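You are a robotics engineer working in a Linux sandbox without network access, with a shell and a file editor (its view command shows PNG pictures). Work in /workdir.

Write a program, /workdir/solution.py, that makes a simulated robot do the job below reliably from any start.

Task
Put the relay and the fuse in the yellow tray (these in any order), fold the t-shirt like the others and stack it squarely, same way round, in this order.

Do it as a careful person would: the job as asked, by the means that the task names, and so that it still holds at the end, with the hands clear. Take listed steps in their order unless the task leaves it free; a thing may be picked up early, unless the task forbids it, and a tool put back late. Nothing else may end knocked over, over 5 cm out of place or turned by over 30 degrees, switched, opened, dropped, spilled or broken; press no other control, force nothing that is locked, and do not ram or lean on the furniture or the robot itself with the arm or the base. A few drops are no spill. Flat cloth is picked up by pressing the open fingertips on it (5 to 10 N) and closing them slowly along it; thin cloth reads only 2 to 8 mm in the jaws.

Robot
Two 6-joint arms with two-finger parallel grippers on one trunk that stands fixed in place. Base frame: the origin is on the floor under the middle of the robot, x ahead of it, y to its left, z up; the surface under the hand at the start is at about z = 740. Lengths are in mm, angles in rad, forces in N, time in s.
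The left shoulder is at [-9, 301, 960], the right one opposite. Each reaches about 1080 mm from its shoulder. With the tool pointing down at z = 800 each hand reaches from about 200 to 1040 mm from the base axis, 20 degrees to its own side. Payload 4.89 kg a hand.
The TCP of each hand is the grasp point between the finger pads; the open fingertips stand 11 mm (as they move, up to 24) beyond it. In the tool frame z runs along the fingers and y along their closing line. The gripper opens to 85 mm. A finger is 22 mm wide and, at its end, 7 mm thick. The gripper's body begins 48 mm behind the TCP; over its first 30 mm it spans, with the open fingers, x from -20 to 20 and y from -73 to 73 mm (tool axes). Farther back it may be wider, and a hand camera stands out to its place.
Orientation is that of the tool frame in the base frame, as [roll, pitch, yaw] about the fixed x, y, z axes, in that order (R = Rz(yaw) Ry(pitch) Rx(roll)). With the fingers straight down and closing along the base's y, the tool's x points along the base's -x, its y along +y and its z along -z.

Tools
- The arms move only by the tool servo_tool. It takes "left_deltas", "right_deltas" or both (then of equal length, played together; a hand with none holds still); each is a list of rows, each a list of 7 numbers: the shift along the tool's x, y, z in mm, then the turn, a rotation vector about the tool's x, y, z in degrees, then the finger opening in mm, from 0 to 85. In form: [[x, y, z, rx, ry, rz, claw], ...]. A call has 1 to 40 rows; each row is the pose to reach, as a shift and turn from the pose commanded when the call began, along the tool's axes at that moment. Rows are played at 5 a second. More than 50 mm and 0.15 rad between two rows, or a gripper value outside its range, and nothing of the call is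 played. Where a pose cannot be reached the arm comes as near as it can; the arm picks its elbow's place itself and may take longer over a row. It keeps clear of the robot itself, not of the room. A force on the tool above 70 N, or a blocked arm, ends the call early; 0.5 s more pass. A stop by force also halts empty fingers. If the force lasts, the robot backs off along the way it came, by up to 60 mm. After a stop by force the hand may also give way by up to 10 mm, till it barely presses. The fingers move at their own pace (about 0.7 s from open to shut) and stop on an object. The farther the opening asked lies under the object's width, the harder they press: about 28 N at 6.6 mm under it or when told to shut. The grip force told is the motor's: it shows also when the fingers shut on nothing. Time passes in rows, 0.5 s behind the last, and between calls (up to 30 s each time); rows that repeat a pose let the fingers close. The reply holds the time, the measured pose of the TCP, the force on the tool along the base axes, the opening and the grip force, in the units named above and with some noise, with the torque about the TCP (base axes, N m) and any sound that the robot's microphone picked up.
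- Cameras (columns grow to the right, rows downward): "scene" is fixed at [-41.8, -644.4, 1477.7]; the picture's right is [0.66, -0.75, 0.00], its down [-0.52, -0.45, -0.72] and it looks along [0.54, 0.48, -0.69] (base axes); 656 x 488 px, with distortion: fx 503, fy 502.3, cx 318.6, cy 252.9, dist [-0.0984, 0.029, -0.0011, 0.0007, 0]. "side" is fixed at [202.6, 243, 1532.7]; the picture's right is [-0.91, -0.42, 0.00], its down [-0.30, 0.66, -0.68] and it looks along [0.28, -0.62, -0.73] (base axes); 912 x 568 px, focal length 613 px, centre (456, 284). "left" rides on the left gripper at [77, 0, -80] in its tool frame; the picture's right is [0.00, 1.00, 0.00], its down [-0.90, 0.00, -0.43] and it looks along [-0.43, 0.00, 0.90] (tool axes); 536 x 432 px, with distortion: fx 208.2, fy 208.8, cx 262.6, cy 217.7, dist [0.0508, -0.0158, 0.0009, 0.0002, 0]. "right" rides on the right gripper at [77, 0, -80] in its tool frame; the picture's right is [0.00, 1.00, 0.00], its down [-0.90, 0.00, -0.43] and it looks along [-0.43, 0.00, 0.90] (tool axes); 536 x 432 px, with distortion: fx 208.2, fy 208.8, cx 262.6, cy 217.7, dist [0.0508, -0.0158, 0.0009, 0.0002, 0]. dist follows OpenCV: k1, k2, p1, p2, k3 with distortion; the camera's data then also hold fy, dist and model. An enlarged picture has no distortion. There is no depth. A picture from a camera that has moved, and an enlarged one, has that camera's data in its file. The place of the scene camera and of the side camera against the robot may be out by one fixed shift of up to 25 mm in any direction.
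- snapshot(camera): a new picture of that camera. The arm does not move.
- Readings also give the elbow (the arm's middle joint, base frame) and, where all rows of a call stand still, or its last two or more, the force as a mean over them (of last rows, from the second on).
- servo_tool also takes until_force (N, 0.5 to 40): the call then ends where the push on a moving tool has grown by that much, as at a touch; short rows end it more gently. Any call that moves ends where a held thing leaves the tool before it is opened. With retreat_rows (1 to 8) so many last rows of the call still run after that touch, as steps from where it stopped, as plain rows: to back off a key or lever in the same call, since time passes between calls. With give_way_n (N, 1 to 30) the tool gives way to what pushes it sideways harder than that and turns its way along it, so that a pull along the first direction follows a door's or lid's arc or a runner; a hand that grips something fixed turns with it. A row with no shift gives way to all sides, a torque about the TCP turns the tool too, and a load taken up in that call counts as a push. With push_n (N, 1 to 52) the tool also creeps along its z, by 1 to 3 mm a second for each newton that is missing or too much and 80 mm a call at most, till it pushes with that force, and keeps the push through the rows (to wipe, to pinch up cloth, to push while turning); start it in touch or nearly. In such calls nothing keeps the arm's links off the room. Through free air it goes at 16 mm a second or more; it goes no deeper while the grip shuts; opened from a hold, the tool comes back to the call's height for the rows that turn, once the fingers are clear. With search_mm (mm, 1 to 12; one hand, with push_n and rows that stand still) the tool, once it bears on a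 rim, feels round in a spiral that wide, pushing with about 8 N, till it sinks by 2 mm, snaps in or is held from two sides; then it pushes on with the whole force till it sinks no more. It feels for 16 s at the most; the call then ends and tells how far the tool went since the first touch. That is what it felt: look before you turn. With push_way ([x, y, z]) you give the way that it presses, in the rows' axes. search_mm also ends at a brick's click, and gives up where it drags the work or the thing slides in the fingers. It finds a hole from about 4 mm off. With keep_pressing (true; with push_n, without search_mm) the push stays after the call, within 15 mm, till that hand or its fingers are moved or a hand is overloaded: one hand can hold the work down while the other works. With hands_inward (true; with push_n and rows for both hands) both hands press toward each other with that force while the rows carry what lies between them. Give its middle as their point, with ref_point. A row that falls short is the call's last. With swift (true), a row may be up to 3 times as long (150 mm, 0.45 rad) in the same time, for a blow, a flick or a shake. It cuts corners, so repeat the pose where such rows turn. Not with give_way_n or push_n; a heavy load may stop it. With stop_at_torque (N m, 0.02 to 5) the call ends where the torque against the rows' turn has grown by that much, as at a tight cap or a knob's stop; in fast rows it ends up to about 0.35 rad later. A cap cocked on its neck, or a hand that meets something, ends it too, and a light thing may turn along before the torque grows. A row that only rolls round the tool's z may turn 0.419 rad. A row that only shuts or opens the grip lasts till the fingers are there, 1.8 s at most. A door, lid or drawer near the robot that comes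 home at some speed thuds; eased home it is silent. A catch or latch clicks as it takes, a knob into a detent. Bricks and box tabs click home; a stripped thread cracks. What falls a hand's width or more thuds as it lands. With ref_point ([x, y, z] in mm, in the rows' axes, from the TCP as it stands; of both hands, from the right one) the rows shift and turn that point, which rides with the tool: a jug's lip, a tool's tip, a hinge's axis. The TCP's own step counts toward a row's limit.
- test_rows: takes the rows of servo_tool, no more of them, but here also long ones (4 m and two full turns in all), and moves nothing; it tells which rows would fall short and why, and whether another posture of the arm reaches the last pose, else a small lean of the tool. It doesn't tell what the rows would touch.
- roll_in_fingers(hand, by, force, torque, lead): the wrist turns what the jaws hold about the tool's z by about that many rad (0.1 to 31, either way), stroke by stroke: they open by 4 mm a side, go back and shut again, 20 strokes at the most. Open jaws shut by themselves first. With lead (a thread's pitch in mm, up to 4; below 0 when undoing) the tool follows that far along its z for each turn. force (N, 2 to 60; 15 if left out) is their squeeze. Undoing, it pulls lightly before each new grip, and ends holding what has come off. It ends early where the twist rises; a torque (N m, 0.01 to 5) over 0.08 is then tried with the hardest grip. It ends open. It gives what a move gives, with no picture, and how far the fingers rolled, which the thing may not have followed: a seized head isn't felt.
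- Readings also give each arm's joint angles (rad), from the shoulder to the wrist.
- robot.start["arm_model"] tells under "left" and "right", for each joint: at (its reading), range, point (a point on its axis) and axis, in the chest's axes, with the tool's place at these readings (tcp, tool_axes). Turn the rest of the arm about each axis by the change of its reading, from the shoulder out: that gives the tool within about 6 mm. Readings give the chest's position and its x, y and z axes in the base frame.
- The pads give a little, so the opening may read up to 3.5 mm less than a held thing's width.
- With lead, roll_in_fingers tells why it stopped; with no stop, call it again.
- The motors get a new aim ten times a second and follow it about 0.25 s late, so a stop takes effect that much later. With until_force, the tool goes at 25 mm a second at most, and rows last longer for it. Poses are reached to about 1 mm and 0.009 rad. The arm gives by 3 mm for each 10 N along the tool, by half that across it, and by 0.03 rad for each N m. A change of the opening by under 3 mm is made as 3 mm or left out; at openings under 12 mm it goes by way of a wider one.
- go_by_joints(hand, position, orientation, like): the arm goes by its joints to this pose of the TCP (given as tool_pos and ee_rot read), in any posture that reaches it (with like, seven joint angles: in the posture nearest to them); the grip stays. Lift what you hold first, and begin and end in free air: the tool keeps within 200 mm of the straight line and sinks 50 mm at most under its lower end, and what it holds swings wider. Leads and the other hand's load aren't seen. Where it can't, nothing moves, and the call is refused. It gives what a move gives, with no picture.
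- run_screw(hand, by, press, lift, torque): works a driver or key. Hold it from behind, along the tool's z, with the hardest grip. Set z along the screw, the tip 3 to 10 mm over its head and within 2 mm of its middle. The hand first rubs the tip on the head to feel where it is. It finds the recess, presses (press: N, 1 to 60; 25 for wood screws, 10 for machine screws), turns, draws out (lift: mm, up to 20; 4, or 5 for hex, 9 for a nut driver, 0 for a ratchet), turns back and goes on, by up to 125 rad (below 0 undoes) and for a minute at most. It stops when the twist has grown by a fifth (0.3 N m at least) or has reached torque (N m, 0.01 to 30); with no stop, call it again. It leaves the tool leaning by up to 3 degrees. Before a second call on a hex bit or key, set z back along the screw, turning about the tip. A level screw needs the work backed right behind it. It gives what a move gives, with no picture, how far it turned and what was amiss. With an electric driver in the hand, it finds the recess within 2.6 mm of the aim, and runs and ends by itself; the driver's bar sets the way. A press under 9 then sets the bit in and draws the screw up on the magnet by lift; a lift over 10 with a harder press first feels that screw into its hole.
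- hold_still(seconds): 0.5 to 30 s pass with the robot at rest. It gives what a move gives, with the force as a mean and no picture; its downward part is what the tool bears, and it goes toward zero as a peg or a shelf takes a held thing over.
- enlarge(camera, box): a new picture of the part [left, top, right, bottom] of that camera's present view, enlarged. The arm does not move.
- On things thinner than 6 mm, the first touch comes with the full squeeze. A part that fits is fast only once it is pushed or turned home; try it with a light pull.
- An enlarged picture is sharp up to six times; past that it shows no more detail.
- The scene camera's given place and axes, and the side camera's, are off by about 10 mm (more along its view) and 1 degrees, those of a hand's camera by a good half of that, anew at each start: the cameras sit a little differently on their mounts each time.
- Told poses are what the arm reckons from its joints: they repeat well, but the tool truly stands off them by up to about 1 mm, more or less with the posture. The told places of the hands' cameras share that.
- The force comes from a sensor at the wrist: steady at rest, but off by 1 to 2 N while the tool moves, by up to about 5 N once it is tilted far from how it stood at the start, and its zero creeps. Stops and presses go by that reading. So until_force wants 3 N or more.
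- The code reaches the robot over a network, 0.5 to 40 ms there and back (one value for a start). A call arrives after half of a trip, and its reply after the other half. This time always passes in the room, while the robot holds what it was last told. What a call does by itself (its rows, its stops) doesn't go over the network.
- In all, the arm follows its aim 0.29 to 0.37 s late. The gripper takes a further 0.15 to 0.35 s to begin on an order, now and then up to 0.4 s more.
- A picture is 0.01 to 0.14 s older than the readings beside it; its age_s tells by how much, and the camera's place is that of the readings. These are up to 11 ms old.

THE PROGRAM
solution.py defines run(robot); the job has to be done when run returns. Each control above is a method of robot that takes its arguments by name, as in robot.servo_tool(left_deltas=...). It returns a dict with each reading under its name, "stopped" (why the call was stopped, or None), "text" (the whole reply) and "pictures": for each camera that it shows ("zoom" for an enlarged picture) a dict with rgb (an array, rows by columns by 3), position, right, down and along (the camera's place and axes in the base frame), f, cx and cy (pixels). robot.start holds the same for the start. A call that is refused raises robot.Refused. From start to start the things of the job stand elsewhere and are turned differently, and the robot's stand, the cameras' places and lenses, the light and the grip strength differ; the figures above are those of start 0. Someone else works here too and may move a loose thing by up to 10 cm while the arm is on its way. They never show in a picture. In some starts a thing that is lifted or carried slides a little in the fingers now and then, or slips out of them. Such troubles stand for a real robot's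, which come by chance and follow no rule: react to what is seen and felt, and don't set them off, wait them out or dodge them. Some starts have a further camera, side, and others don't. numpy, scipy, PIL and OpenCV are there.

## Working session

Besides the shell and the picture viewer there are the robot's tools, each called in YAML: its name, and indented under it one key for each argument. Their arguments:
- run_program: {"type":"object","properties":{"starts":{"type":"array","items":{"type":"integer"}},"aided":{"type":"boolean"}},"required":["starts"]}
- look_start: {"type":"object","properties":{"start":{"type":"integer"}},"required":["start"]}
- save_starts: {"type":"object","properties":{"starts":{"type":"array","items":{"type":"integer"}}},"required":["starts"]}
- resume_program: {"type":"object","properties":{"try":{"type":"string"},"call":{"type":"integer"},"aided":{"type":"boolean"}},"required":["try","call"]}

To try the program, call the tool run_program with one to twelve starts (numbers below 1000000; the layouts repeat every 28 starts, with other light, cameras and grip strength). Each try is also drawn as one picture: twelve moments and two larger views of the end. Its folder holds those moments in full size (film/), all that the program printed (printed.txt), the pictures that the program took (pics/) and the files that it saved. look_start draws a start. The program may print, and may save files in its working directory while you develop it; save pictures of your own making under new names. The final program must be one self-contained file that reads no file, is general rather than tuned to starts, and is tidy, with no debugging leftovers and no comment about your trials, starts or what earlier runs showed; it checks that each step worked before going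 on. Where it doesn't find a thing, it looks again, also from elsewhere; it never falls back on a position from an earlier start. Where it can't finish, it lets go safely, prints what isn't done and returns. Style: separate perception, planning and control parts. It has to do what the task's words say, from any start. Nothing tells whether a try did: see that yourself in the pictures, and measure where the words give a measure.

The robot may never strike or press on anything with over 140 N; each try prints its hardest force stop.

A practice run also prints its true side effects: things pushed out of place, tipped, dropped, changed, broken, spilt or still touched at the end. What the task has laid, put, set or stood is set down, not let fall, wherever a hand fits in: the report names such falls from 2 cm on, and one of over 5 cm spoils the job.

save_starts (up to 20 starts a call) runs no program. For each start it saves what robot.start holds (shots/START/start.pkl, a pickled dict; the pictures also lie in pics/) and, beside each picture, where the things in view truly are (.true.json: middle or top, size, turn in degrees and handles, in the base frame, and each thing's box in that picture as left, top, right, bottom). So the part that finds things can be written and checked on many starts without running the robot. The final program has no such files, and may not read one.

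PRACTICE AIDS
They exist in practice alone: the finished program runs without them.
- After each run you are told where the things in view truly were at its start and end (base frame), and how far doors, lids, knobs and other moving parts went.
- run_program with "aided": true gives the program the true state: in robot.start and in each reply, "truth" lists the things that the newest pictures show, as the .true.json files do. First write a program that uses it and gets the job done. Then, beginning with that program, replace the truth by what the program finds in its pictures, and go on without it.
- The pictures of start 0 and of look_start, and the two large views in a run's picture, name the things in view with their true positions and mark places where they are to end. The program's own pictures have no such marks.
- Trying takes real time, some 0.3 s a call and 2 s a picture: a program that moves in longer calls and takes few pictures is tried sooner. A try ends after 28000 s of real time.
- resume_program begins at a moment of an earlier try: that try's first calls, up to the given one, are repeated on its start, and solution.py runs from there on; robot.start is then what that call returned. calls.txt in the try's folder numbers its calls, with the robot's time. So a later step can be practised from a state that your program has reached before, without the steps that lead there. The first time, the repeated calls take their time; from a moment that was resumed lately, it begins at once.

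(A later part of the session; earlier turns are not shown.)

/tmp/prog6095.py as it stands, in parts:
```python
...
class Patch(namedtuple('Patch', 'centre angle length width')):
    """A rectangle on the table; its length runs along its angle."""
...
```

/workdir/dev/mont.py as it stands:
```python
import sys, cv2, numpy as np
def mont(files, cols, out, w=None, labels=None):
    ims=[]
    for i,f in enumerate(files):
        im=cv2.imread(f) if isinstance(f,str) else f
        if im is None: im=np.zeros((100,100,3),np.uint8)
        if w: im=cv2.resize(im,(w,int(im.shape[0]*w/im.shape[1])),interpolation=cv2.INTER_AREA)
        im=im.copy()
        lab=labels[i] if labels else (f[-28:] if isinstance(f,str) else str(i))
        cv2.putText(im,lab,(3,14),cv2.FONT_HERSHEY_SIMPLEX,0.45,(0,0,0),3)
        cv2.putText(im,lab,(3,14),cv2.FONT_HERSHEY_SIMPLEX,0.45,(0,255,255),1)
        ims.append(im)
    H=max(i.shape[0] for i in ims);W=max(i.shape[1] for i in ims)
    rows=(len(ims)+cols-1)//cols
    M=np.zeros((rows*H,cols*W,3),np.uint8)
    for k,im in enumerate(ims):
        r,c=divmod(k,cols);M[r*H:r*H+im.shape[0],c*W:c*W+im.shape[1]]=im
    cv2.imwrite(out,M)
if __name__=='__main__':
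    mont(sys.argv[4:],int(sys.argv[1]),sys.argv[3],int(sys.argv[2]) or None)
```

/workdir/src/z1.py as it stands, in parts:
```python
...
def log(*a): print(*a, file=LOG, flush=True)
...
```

```bash
cd /workdir; python3 dev/mont.py 4 480 /tmp/m18.jpg runs/013_start18/n*.jpg; ls runs/013_start18 runs/013_start18/pics | head -120 | tr '\n' ' '
```

```text
runs/013_start18: calls.txt film film.png log.txt n00.jpg n01.jpg n02.jpg n03.jpg n04.jpg n05.jpg n06.jpg n07.jpg n08.jpg n09.jpg n10.jpg n11.jpg n12.jpg pics printed.txt solution.py  runs/013_start18/pics: 000_left.json 000_left.png 000_right.json 000_right.png 000_scene.json 000_scene.png 000_side.json 000_side.png 002_left.json 002_left.png 003_right.json 003_right.png 005_left.json 005_left.png 006_right.json 006_right.png 009_left.json 009_left.png 011_left.json 011_left.png 016_left.json 016_left.png 023_left.json 023_left.png 026_left.json 026_left.png 028_left.json 028_left.png 033_left.json 033_left.png 040_left.json 040_left.png 042_left.json 042_left.png 043_right.json 043_right.png 049_side.json 049_side.png 051_left.json 051_left.png 052_scene.json 052_scene.png 054_left.json 054_left.png 055_scene.json 055_scene.png 065_side.json 065_side.png 067_right.json 067_right.png 068_scene.json 068_scene.png 076_side.json 076_side.png 078_scene.json 078_scene.png 081_left.json 081_left.png 082_right.json 082_right.png 083_zoom.json 083_zoom.png 091_side.json 091_side.png 092_scene.json 092_scene.png 094_scene.json 094_scene.png 097_left.json 097_left.png 098_right.json 098_right.png 099_scene.json 099_scene.png 106_scene.json 106_scene.png 109_left.json 109_left.png 110_right.json 110_right.png 117_scene.json 117_scene.png 120_left.json 120_left.png 121_right.json 121_right.png 128_scene.json 128_scene.png 131_left.json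 131_left.png 132_right.json 132_right.png 139_scene.json 139_scene.png 142_left.json 142_left.png 143_right.json 
```

View /tmp/m18.jpg

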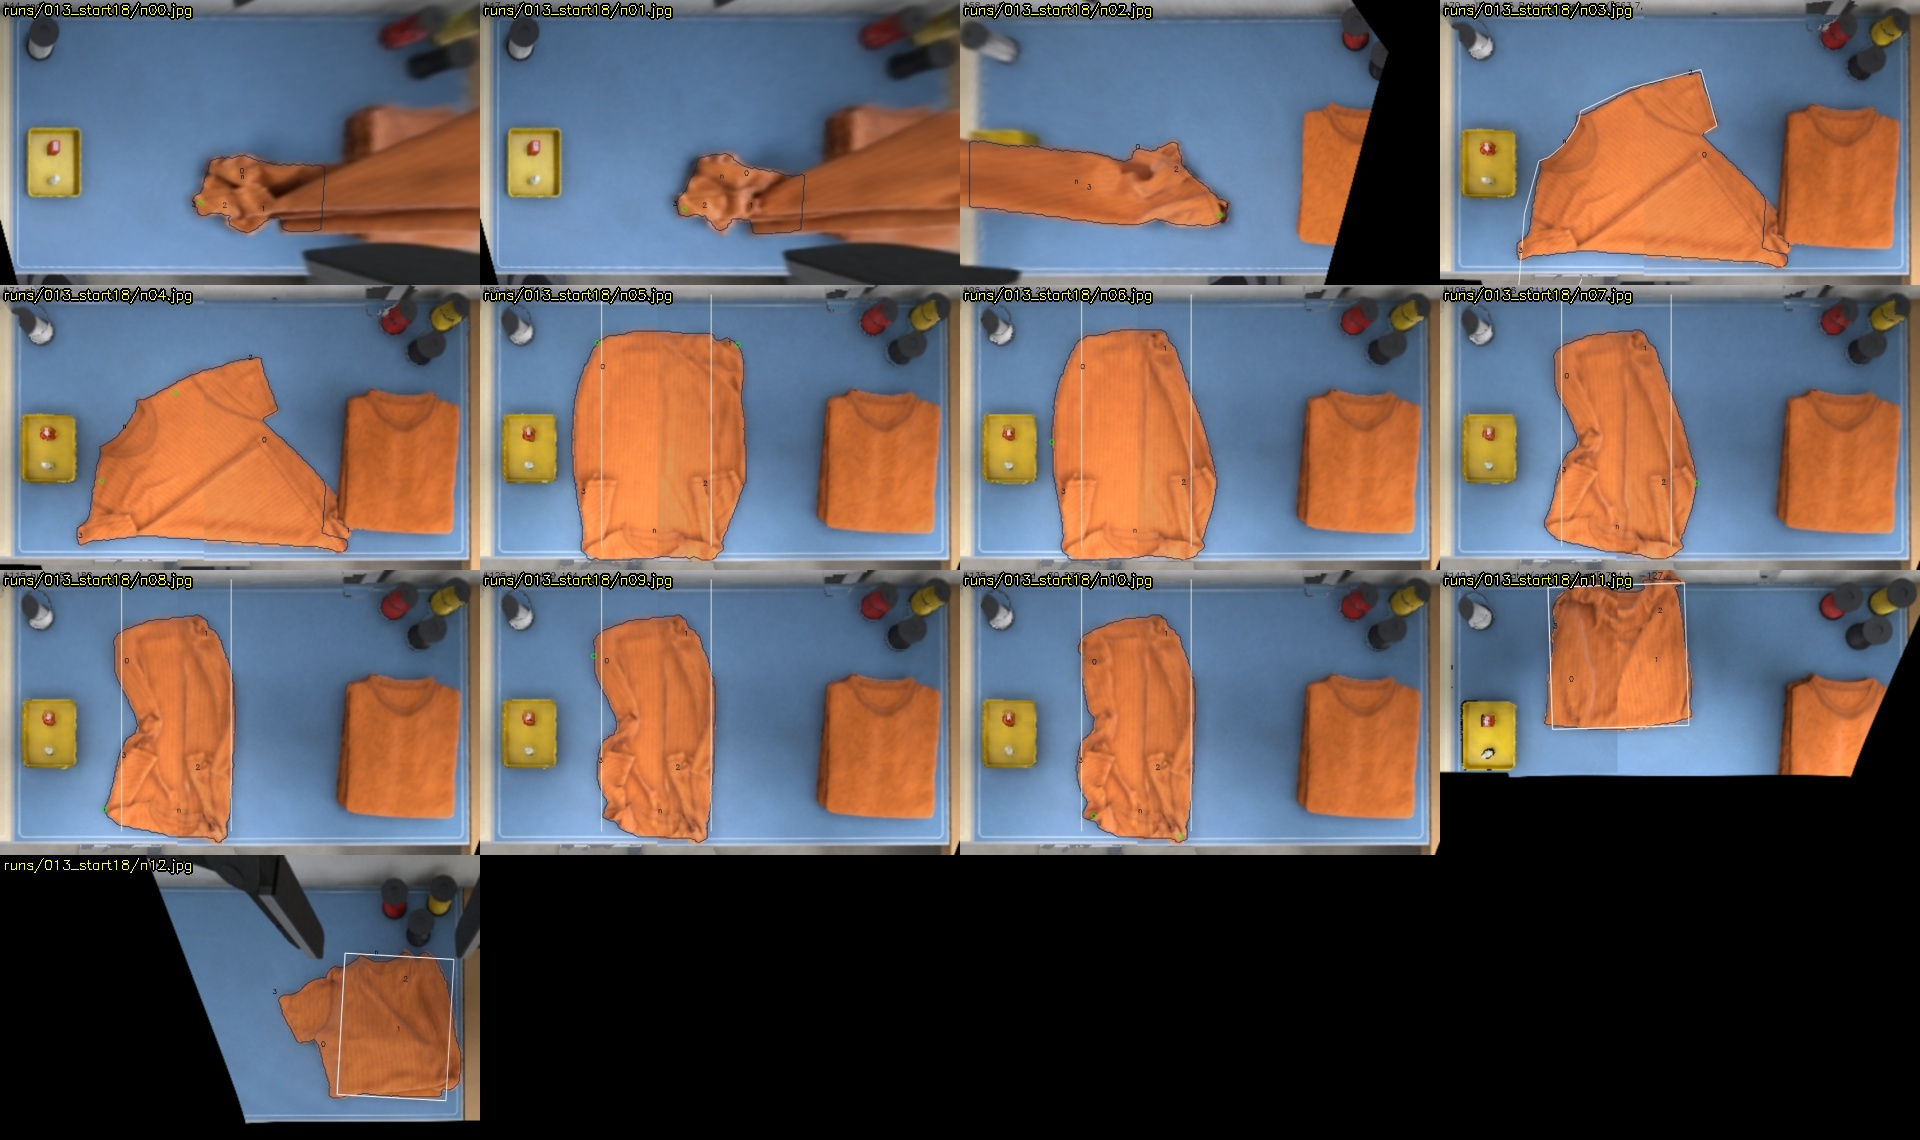

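```bash
cd /workdir; cat > dev/lg.sh <<'E'
#!/bin/bash
# lg.sh run starts...
r=$1; shift
for s in "$@"; do echo == $s; grep -v '~\|\] down\|\] shut\|^mat\|^tray\|changed by as much' runs/${r}_start$s/log.txt | sed 's/np.float64//g; s/Patch(centre=//; s/real=//' | grep -v '^  File\|^    \|^$\|^Trace\|^<run_path\|^,' | cut -c1-${W:-150}; done
E
chmod +x dev/lg.sh; W=140 dev/lg.sh 013 22 24 16 2 | grep -v 'hung\|\] end'; python3 dev/mont.py 5 400 /tmp/m22.jpg runs/013_start{22,24}/n*.jpg;  python3 dev/mont.py 5 400 /tmp/m16.jpg runs/013_start{16,2}/n*.jpg; python3 dev/mont.py 5 400 /tmp/m6.jpg runs/013_start6/n*.jpg
```

```text
== 22
layout 22 {'shoulder': (192, 22, False)}
pile array([ 507.4, -574.1]), angle=(0.8958701395225308), length=372.0, width=286.0)
[#34 t=45.0 83] parts done |
[#60 t=89.3 1029] stretched | L 840 163 1255 -101 25 -6 F0,-2,0 g3.2 R 840 -507 1255 65 14 -3 F-0,1,-2 g6.0
[#62 t=92.7 1112] draped | L 310 163 775 -101 -2 1 F1,-1,1 g3.2 R 310 -507 814 65 -13 15 F-1,0,1 g6.0
[#66 t=97.6 1164] collar 0.50 ([502.5,  57.5]), angle=(229.05541795993685), length=0, width=0) |
[#66 t=97.6 1164] tip |
[#81 t=124.1 1551] stretched | L 840 163 1255 -116 25 -6 F0,-3,-0 g4.3 R 840 -507 1255 0 14 -3 F-0,3,-1 g4.1
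[#83 t=127.5 1624] draped | L 310 163 775 -116 -2 1 F2,-1,2 g4.3 R 310 -507 814 0 -13 15 F-1,0,0 g4.1
[#87 t=132.6 1675] collar 0.44 ([ 409.8, -303.6]), angle=(151.18220083312565), length=0, width=0) |
[#87 t=132.6 1675] tip |
[#113 t=177.5 2425] stretched | L 840 163 1255 -58 25 -6 F0,-1,1 g4.1 R 840 -507 1255 -54 14 -3 F-1,1,-2 g4.8
[#115 t=180.9 2492] draped | L 310 163 775 -58 -2 1 F1,-1,1 g4.1 R 310 -507 814 -54 -13 15 F-1,-0,0 g4.8
[#119 t=185.6 2543] collar 0.40 ([283.4,  78. ]), angle=(354.958579830648), length=0, width=0) |
[#119 t=185.6 2543] tip |
[#143 t=227.2 3221] stretched | L 840 163 1255 -95 25 -6 F1,-4,-0 g4.3 R 840 -507 1255 -51 14 -3 F-1,3,-1 g4.3
[#145 t=230.7 3304] draped | L 310 163 775 -95 -2 1 F1,-3,2 g4.3 R 310 -507 814 -51 -13 15 F-1,2,0 g4.3
[#149 t=235.7 3368] collar 0.45 ([514.2, -23.7]), angle=(209.72923157095124), length=0, width=0) |
[#149 t=235.7 3368] tip |
ABORT
== 24
layout 24 {'shoulder': (192, 22, False), 'side': True}
pile array([ 450.1, -690.4]), angle=(1.8650839923093705), length=372.0, width=286.0)
[#34 t=44.5 84] parts done |
[#60 t=91.2 1003] stretched | L 795 115 1255 -50 21 -7 F0,-2,-1 g4.3 R 795 -555 1255 79 8 -2 F0,2,-0 g8.8
[#62 t=94.5 1090] draped | L 270 115 775 -50 0 0 F1,-1,1 g4.3 R 270 -555 814 79 -10 22 F1,-0,1 g8.5
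[#66 t=99.1 1137] collar 0.68 ([595.9, -89.7]), angle=(211.71680363924088), length=0, width=0) |
   face False 0.0047 [595.9196966303715, -89.71036767739375, 211.71680363924088]
[#67 t=99.1 1138] tip |
[#82 t=126.3 1515] stretched | L 795 115 1255 -78 21 -7 F1,-2,-2 g5.6 R 795 -555 1255 141 8 -2 F1,1,0 g4.3
WHY [('left', (11.0), [786.0, 115.0, 1224.0, -78.0, 11.0, -3.0, 0.0], 'low', (76.0), 'wall', (67.0)), ('right', (-128.0), [270.0, -555.0, 81
[#83 t=126.3 1518] TROUBLE the arms have no room for a move | L 795 115 1255 -78 21 -7 F1,-2,-2 g5.6 R 795 -555 1255 141 8 -2 F1,1,0 g4.3
t, end, 440)
[#122 t=186.9 2476] stretched | L 795 115 1255 -103 21 -7 F1,-1,-2 g2.9 R 795 -555 1255 69 8 -2 F0,1,0 g2.3
[#124 t=190.3 2545] draped | L 270 115 775 -103 0 0 F2,-0,1 g2.9 R 270 -555 814 69 -10 22 F1,-0,1 g2.3
[#128 t=195.1 2581] collar 0.48 ([355.7, 110.3]), angle=(245.31143019322067), length=0, width=0) |
[#128 t=195.1 2581] tip |
   stop 134 stopped in row 6 (right hand): the force on the tool passed its limit at 70 N (the readings are from after the stop); the comman
[#135 t=206.1 2749] TROUBLE a move was cut short: stopped in row 6 (right hand): the force on the tool passed its limit at 70 N (the reading
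^^^^^^^^^^^^^^
ABORT
== 16
layout 16 {'shoulder': (135, 22, False)}
pile array([ 652.5, -672.3]), angle=(5.6035494918350865), length=372.0, width=286.0)
[#34 t=41.3 79] parts done |
[#60 t=86.0 993] stretched | L 995 114 1255 -73 64 -16 F1,-5,-0 g6.4 R 995 -556 1255 59 43 -10 F0,3,-3 g6.4
[#62 t=89.5 1076] draped | L 465 114 775 -73 0 0 F1,-2,-0 g6.4 R 465 -556 814 59 0 0 F1,2,0 g6.4
[#66 t=94.0 1117] collar 0.61 ([721.1, -86.1]), angle=(214.7638041240116), length=0, width=0) |
   face False 0.0069 [721.0531399697599, -86.1292611032864, 214.7638041240116]
[#67 t=94.0 1119] tip |
[#83 t=120.8 1506] stretched | L 995 114 1255 -62 64 -16 F2,-4,-1 g2.9 R 995 -556 1255 115 43 -10 F0,1,-3 g5.1
[#85 t=124.3 1574] draped | L 465 114 775 -62 0 0 F1,-0,-1 g2.9 R 465 -556 814 115 0 0 F1,1,1 g5.1
[#89 t=129.2 1626] collar 0.44 ([ 737.9, -515.4]), angle=(132.0882174846231), length=0, width=0) |
[#89 t=129.2 1626] tip |
[#103 t=152.9 2043] stretched | L 995 114 1255 -94 64 -16 F2,-5,-2 g6.7 R 995 -556 1255 -7 43 -10 F0,2,-3 g3.5
[#105 t=156.4 2111] draped | L 465 114 775 -94 0 0 F2,-2,7 g6.7 R 465 -556 814 -7 0 0 F1,2,0 g3.5
[#109 t=162.1 2178] collar 0.64 ([ 745.6, -403.6]), angle=(140.40131080889503), length=0, width=0) |
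   face False 0.0117 [745.5864286598178, -403.6004008833806, 140.40131080889503]
[#110 t=162.1 2180] tip |
   stop 126 stopped in row 5 (left hand): the held thing left the tool; the commanded pose is now the measured one
[#127 t=187.0 2636] TROUBLE the shirt slipped from the fingers | L 995 68 1255 -53 64 -16 F0,-4,-0 g0.0 R 994 -511 1255 109 43 -10 F0,1,-3 g
[#158 t=242.2 3497] stretched | L 995 114 1255 -69 64 -16 F1,-6,-0 g3.5 R 995 -556 1255 57 43 -10 F0,3,-3 g4.8
ABORT
== 2
layout 2 {'shoulder': (192, 22, False)}
pile array([ 713.2, -662.8]), angle=(-3.359881292325507), length=372.0, width=286.0)
[#34 t=41.0 73] parts done |
[#60 t=85.1 973] stretched | L 1010 112 1255 -72 72 -18 F2,-4,-1 g3.9 R 1010 -558 1255 104 47 -10 F-1,2,2 g5.9
[#62 t=88.7 1046] draped | L 510 112 775 -72 0 0 F0,-1,0 g3.9 R 510 -558 814 104 0 0 F0,0,1 g5.9
[#66 t=93.6 1094] collar 0.64 ([727.5,  53.4]), angle=(236.5846736105405), length=0, width=0) |
   face False 0.0052 [727.5309377897003, 53.37057522013184, 236.5846736105405]
[#67 t=93.6 1095] tip |
[#82 t=120.0 1542] stretched | L 1010 106 1255 -56 72 -18 F1,-8,-1 g4.7 R 1009 -551 1255 93 47 -10 F-0,6,2 g3.5
[#84 t=123.5 1622] draped | L 510 106 775 -56 0 0 F0,-4,0 g4.3 R 510 -551 814 93 0 0 F1,3,0 g3.5
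[#88 t=128.1 1681] collar 0.38 ([ 892.6, -374.8]), angle=(132.1020555121189), length=0, width=0) |
[#88 t=128.1 1681] tip |
[#102 t=152.4 2060] stretched | L 1010 112 1255 -99 72 -18 F1,-5,-0 g3.9 R 1010 -558 1255 -6 47 -10 F-0,4,2 g3.9
[#104 t=155.9 2123] draped | L 510 112 775 -99 0 0 F1,-2,2 g2.3 R 510 -558 814 -6 0 0 F1,1,1 g3.9
[#108 t=160.7 2171] collar 0.50 ([ 809.3, -490.8]), angle=(125.16668176283727), length=0, width=0) |
[#108 t=160.7 2172] tip |
[#132 t=201.0 2859] stretched | L 1010 112 1255 -124 72 -18 F2,-4,-1 g3.9 R 1010 -558 1255 118 47 -10 F-1,2,2 g4.7
[#134 t=204.5 2942] draped | L 510 112 775 -124 0 0 F0,-1,-0 g3.9 R 510 -558 814 118 0 0 F1,-0,1 g4.7
[#138 t=209.7 2983] collar 0.56 ([ 839.4, -451.8]), angle=(139.41997495148019), length=0, width=0) |
   face True 0.0514 [839.3654711913798, -451.835554208491, 139.41997495148019]
[#139 t=209.7 2984] shoulders |
[#140 t=209.7 2985] TROUBLE the cloth is out of reach |
s(*self.fold_sides(self.turn_over(*self.unfold()))))
[#143 t=211.0 2988] tip |
ABORT
```

View /tmp/m22.jpg

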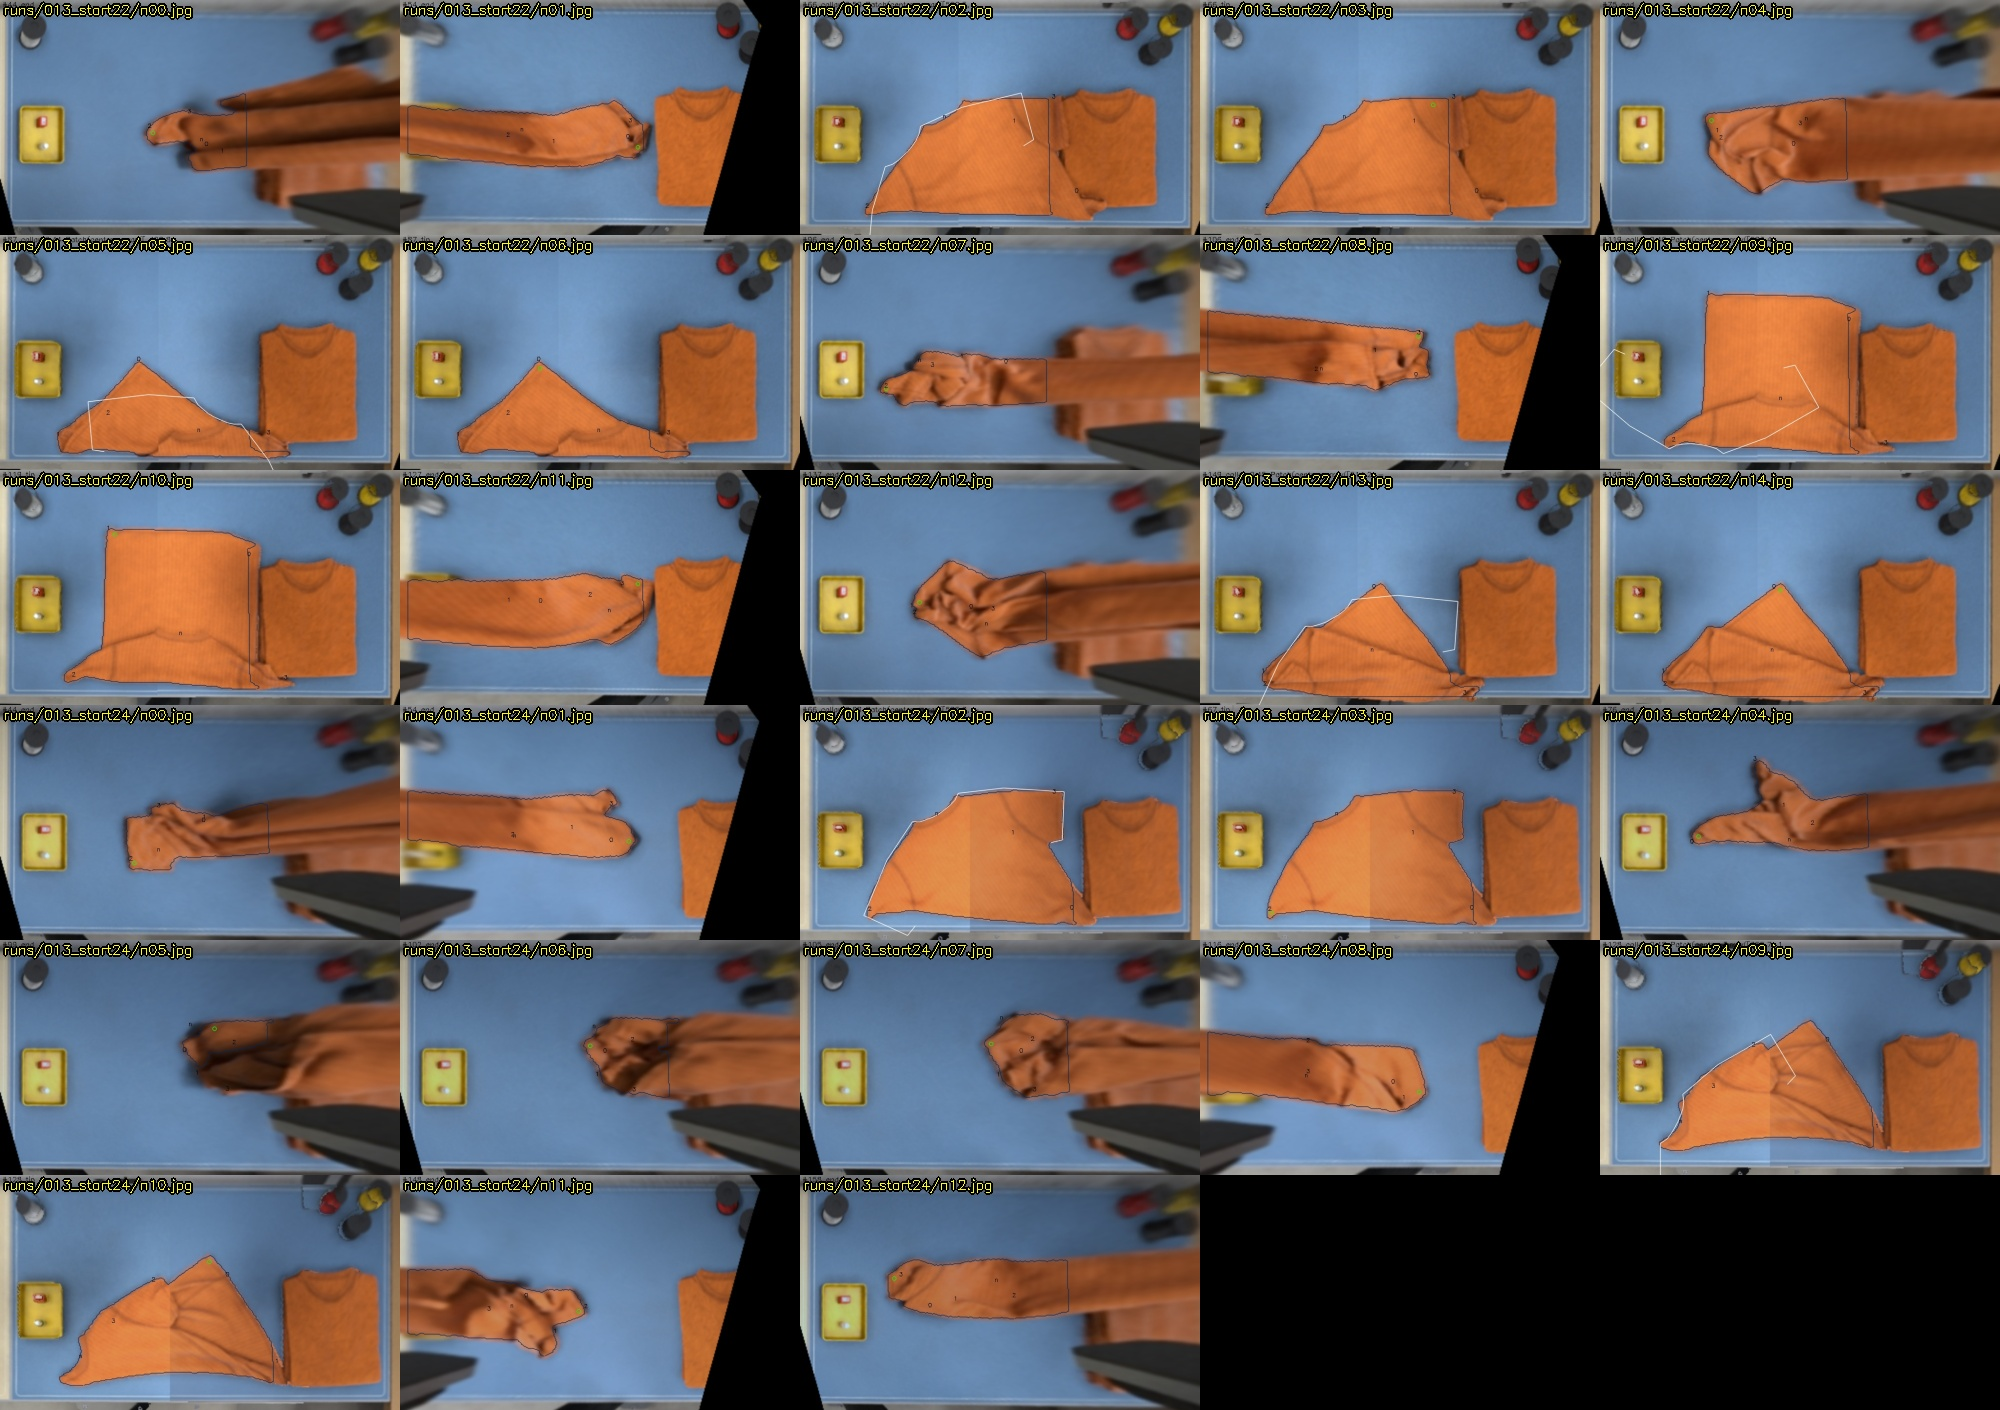

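View /tmp/m16.jpg

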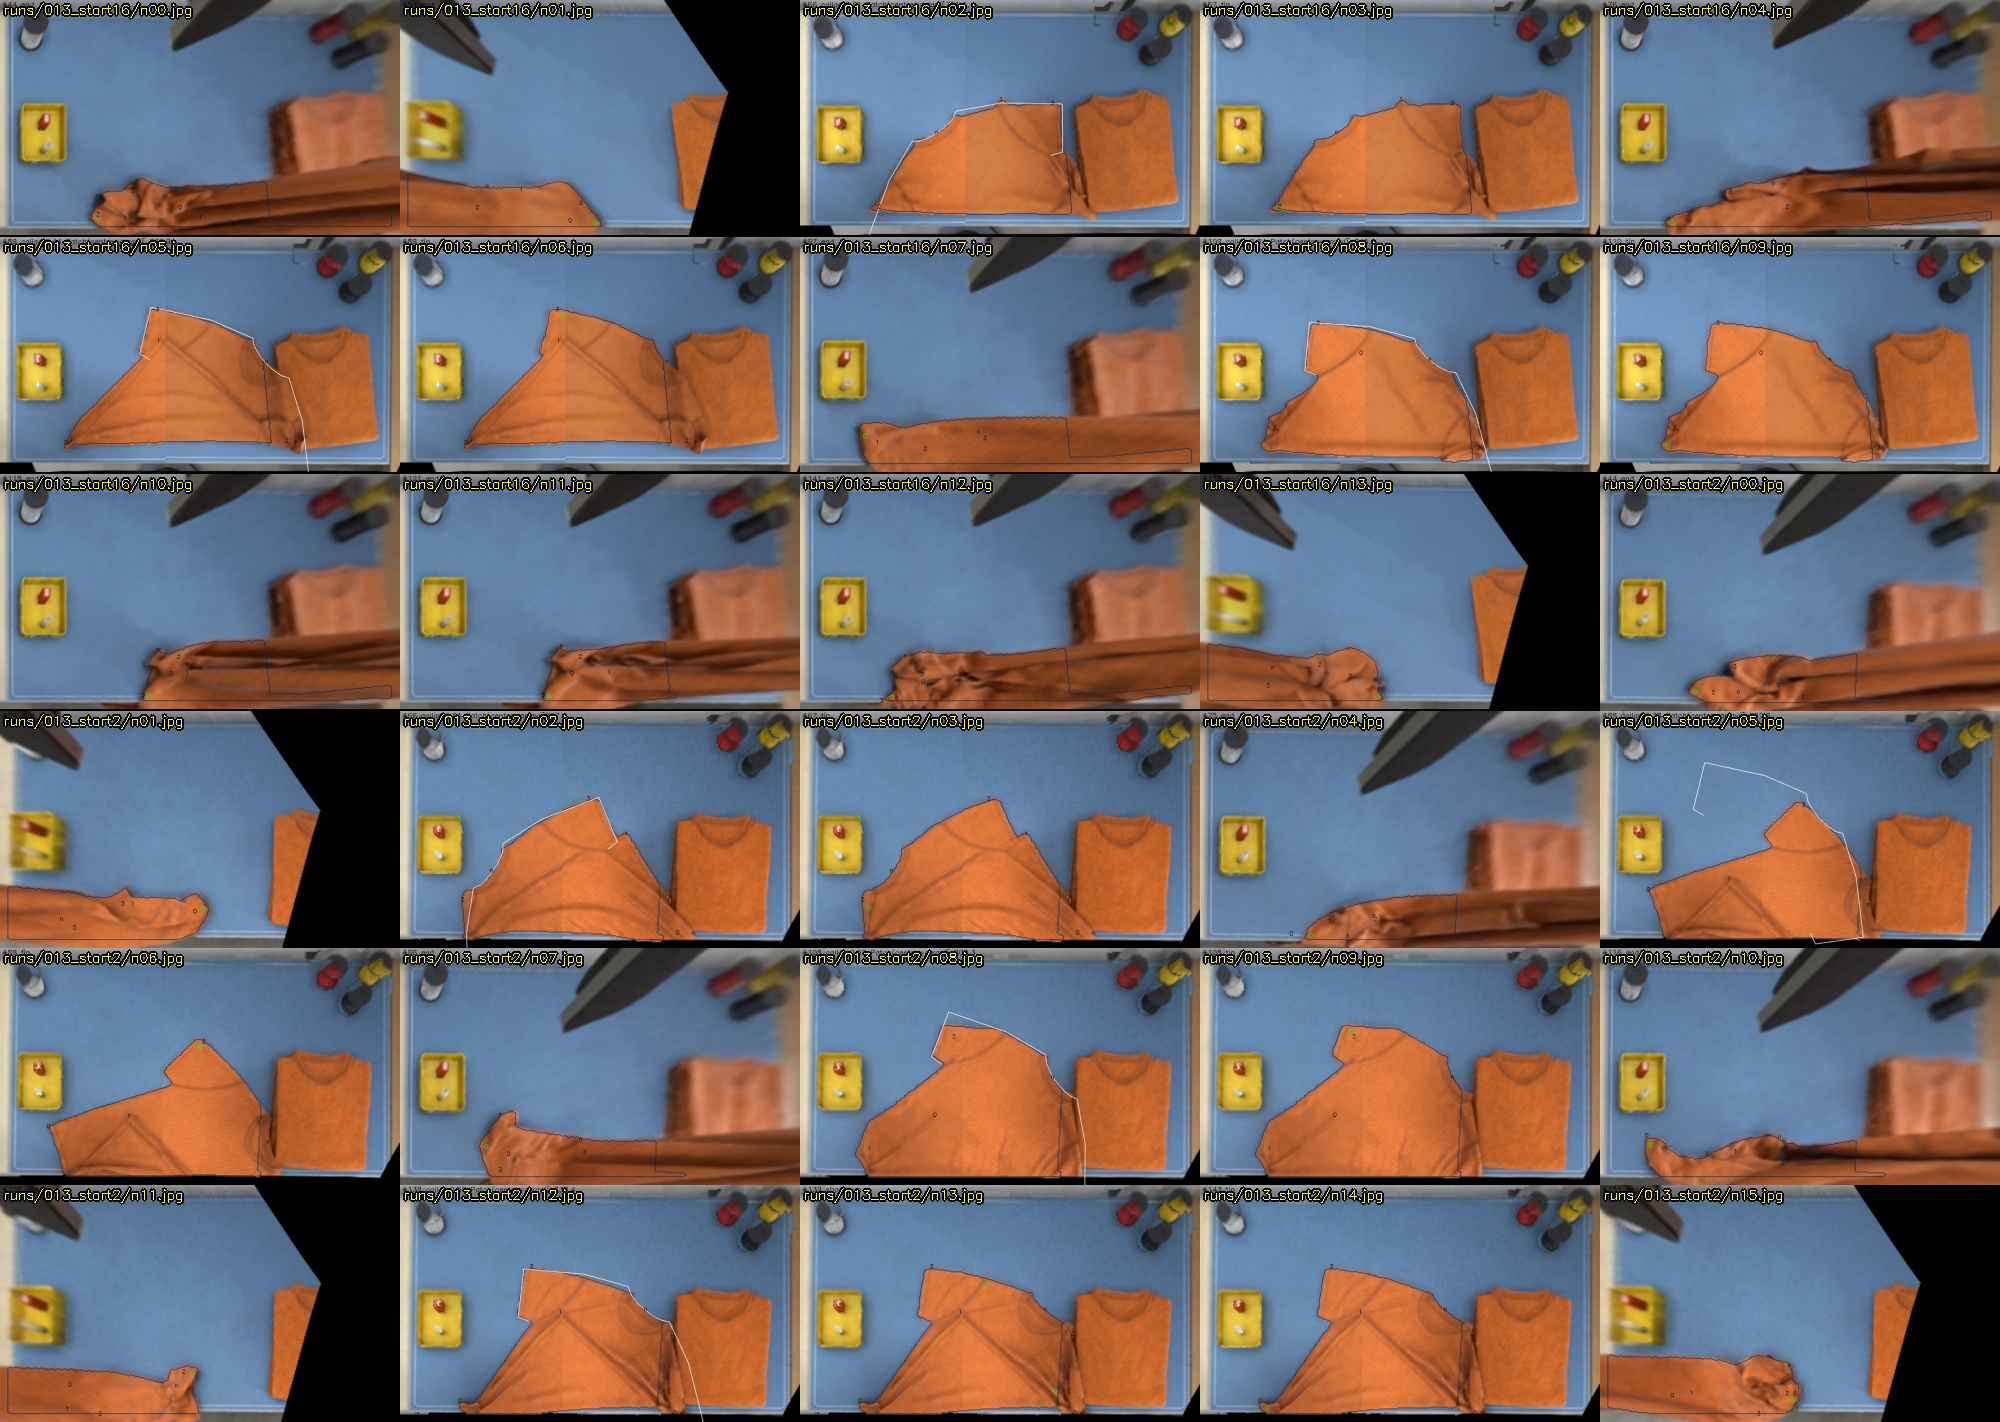

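View /tmp/m6.jpg

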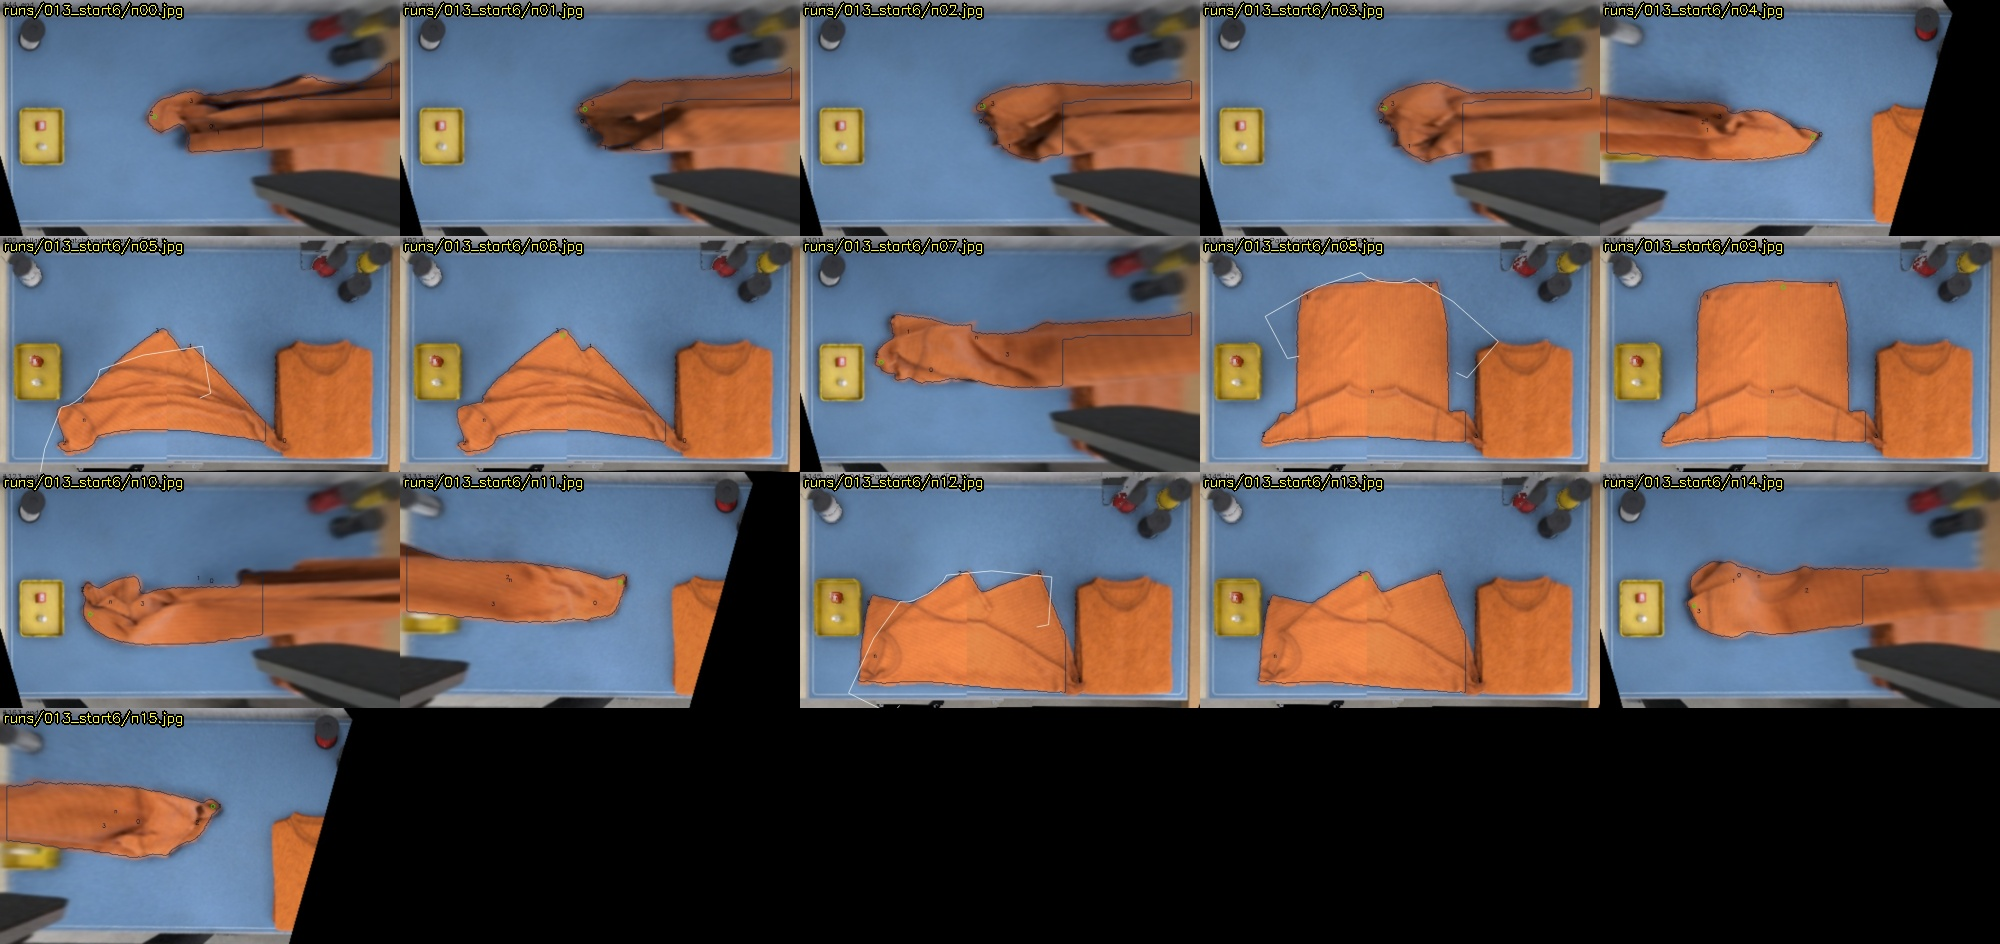

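```bash
cd /workdir; ls runs/013_start18/pics/*.png | sed 's/.*\///' | tail -32 | tr '\n' ' '; python3 - <<'E'
import cv2, numpy as np, glob
d='runs/013_start18/pics/'
fs=sorted(glob.glob(d+'*_side.png'))[4:]
print([f[-12:] for f in fs])
ims=[cv2.imread(f)[20:568,150:850] for f in fs]
for i,f in zip(ims,fs): cv2.putText(i,f[-12:],(5,20),0,.6,(255,255,255),2)
ims+= [ims[0]*0]*(-len(ims)%3)
cv2.imwrite('/tmp/a.jpg',np.vstack([np.hstack(ims[i:i+3]) for i in range(0,len(ims),3)]))
E
```

```text
098_right.png 099_scene.png 106_scene.png 109_left.png 110_right.png 117_scene.png 120_left.png 121_right.png 128_scene.png 131_left.png 132_right.png 139_scene.png 142_left.png 143_right.png 150_scene.png 153_left.png 154_right.png 161_scene.png 162_side.png 164_scene.png 167_left.png 168_right.png 169_scene.png 171_right.png 181_scene.png 182_side.png 184_scene.png 185_side.png 188_right.png 189_zoom.png 190_scene.png 191_side.png ['091_side.png', '162_side.png', '182_side.png', '185_side.png', '191_side.png']
```

View /tmp/a.jpg

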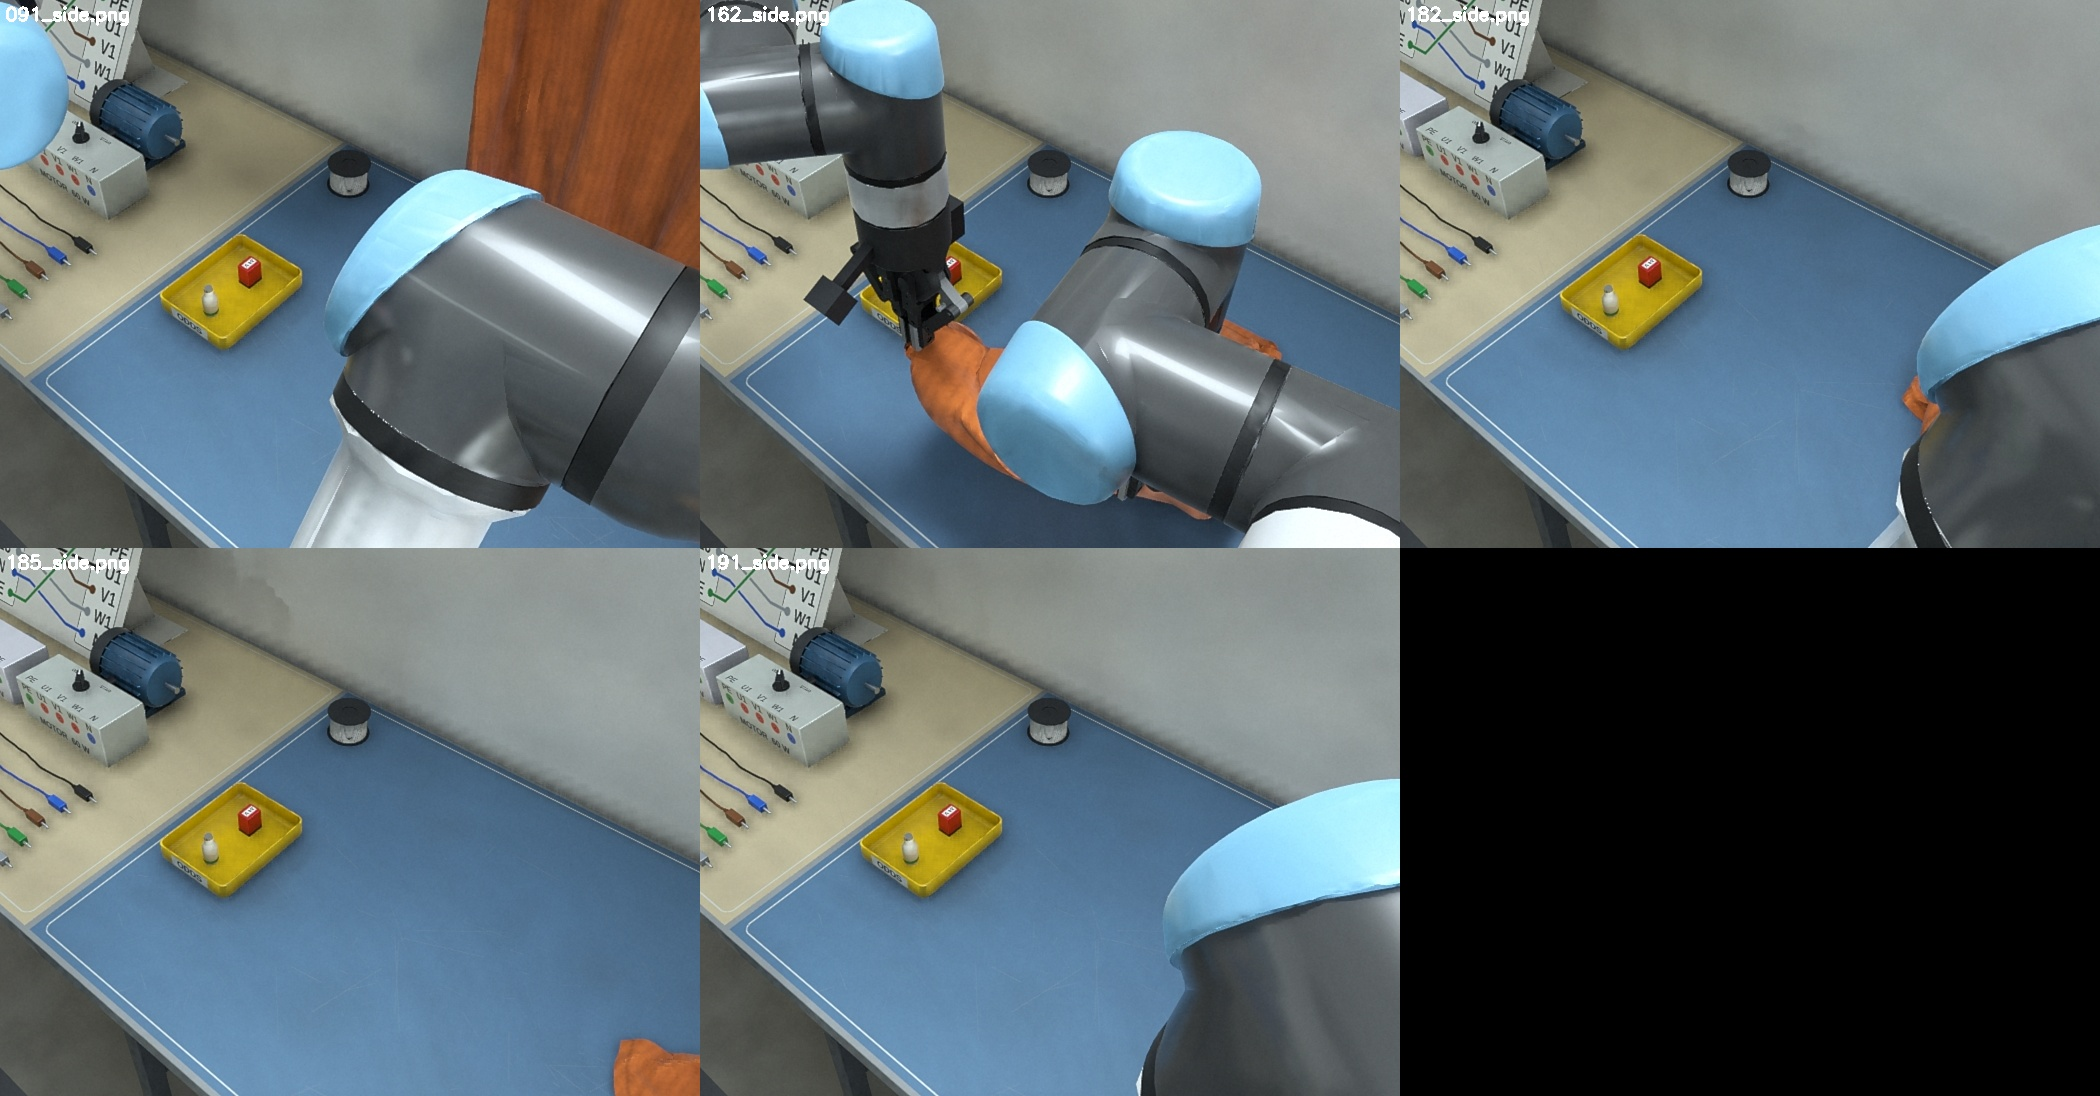

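```bash
cd /workdir; python3 dev/mont.py 4 490 /tmp/a.jpg runs/013_start18/pics/{092,094,099,106,117,128,161,164,169,181,184,190}_scene.png;  python3 dev/mont.py 3 536 /tmp/b.jpg runs/013_start18/pics/{097_left,098_right,167_left,168_right,188_right,189_zoom}.png
```

```text
(no output)
```

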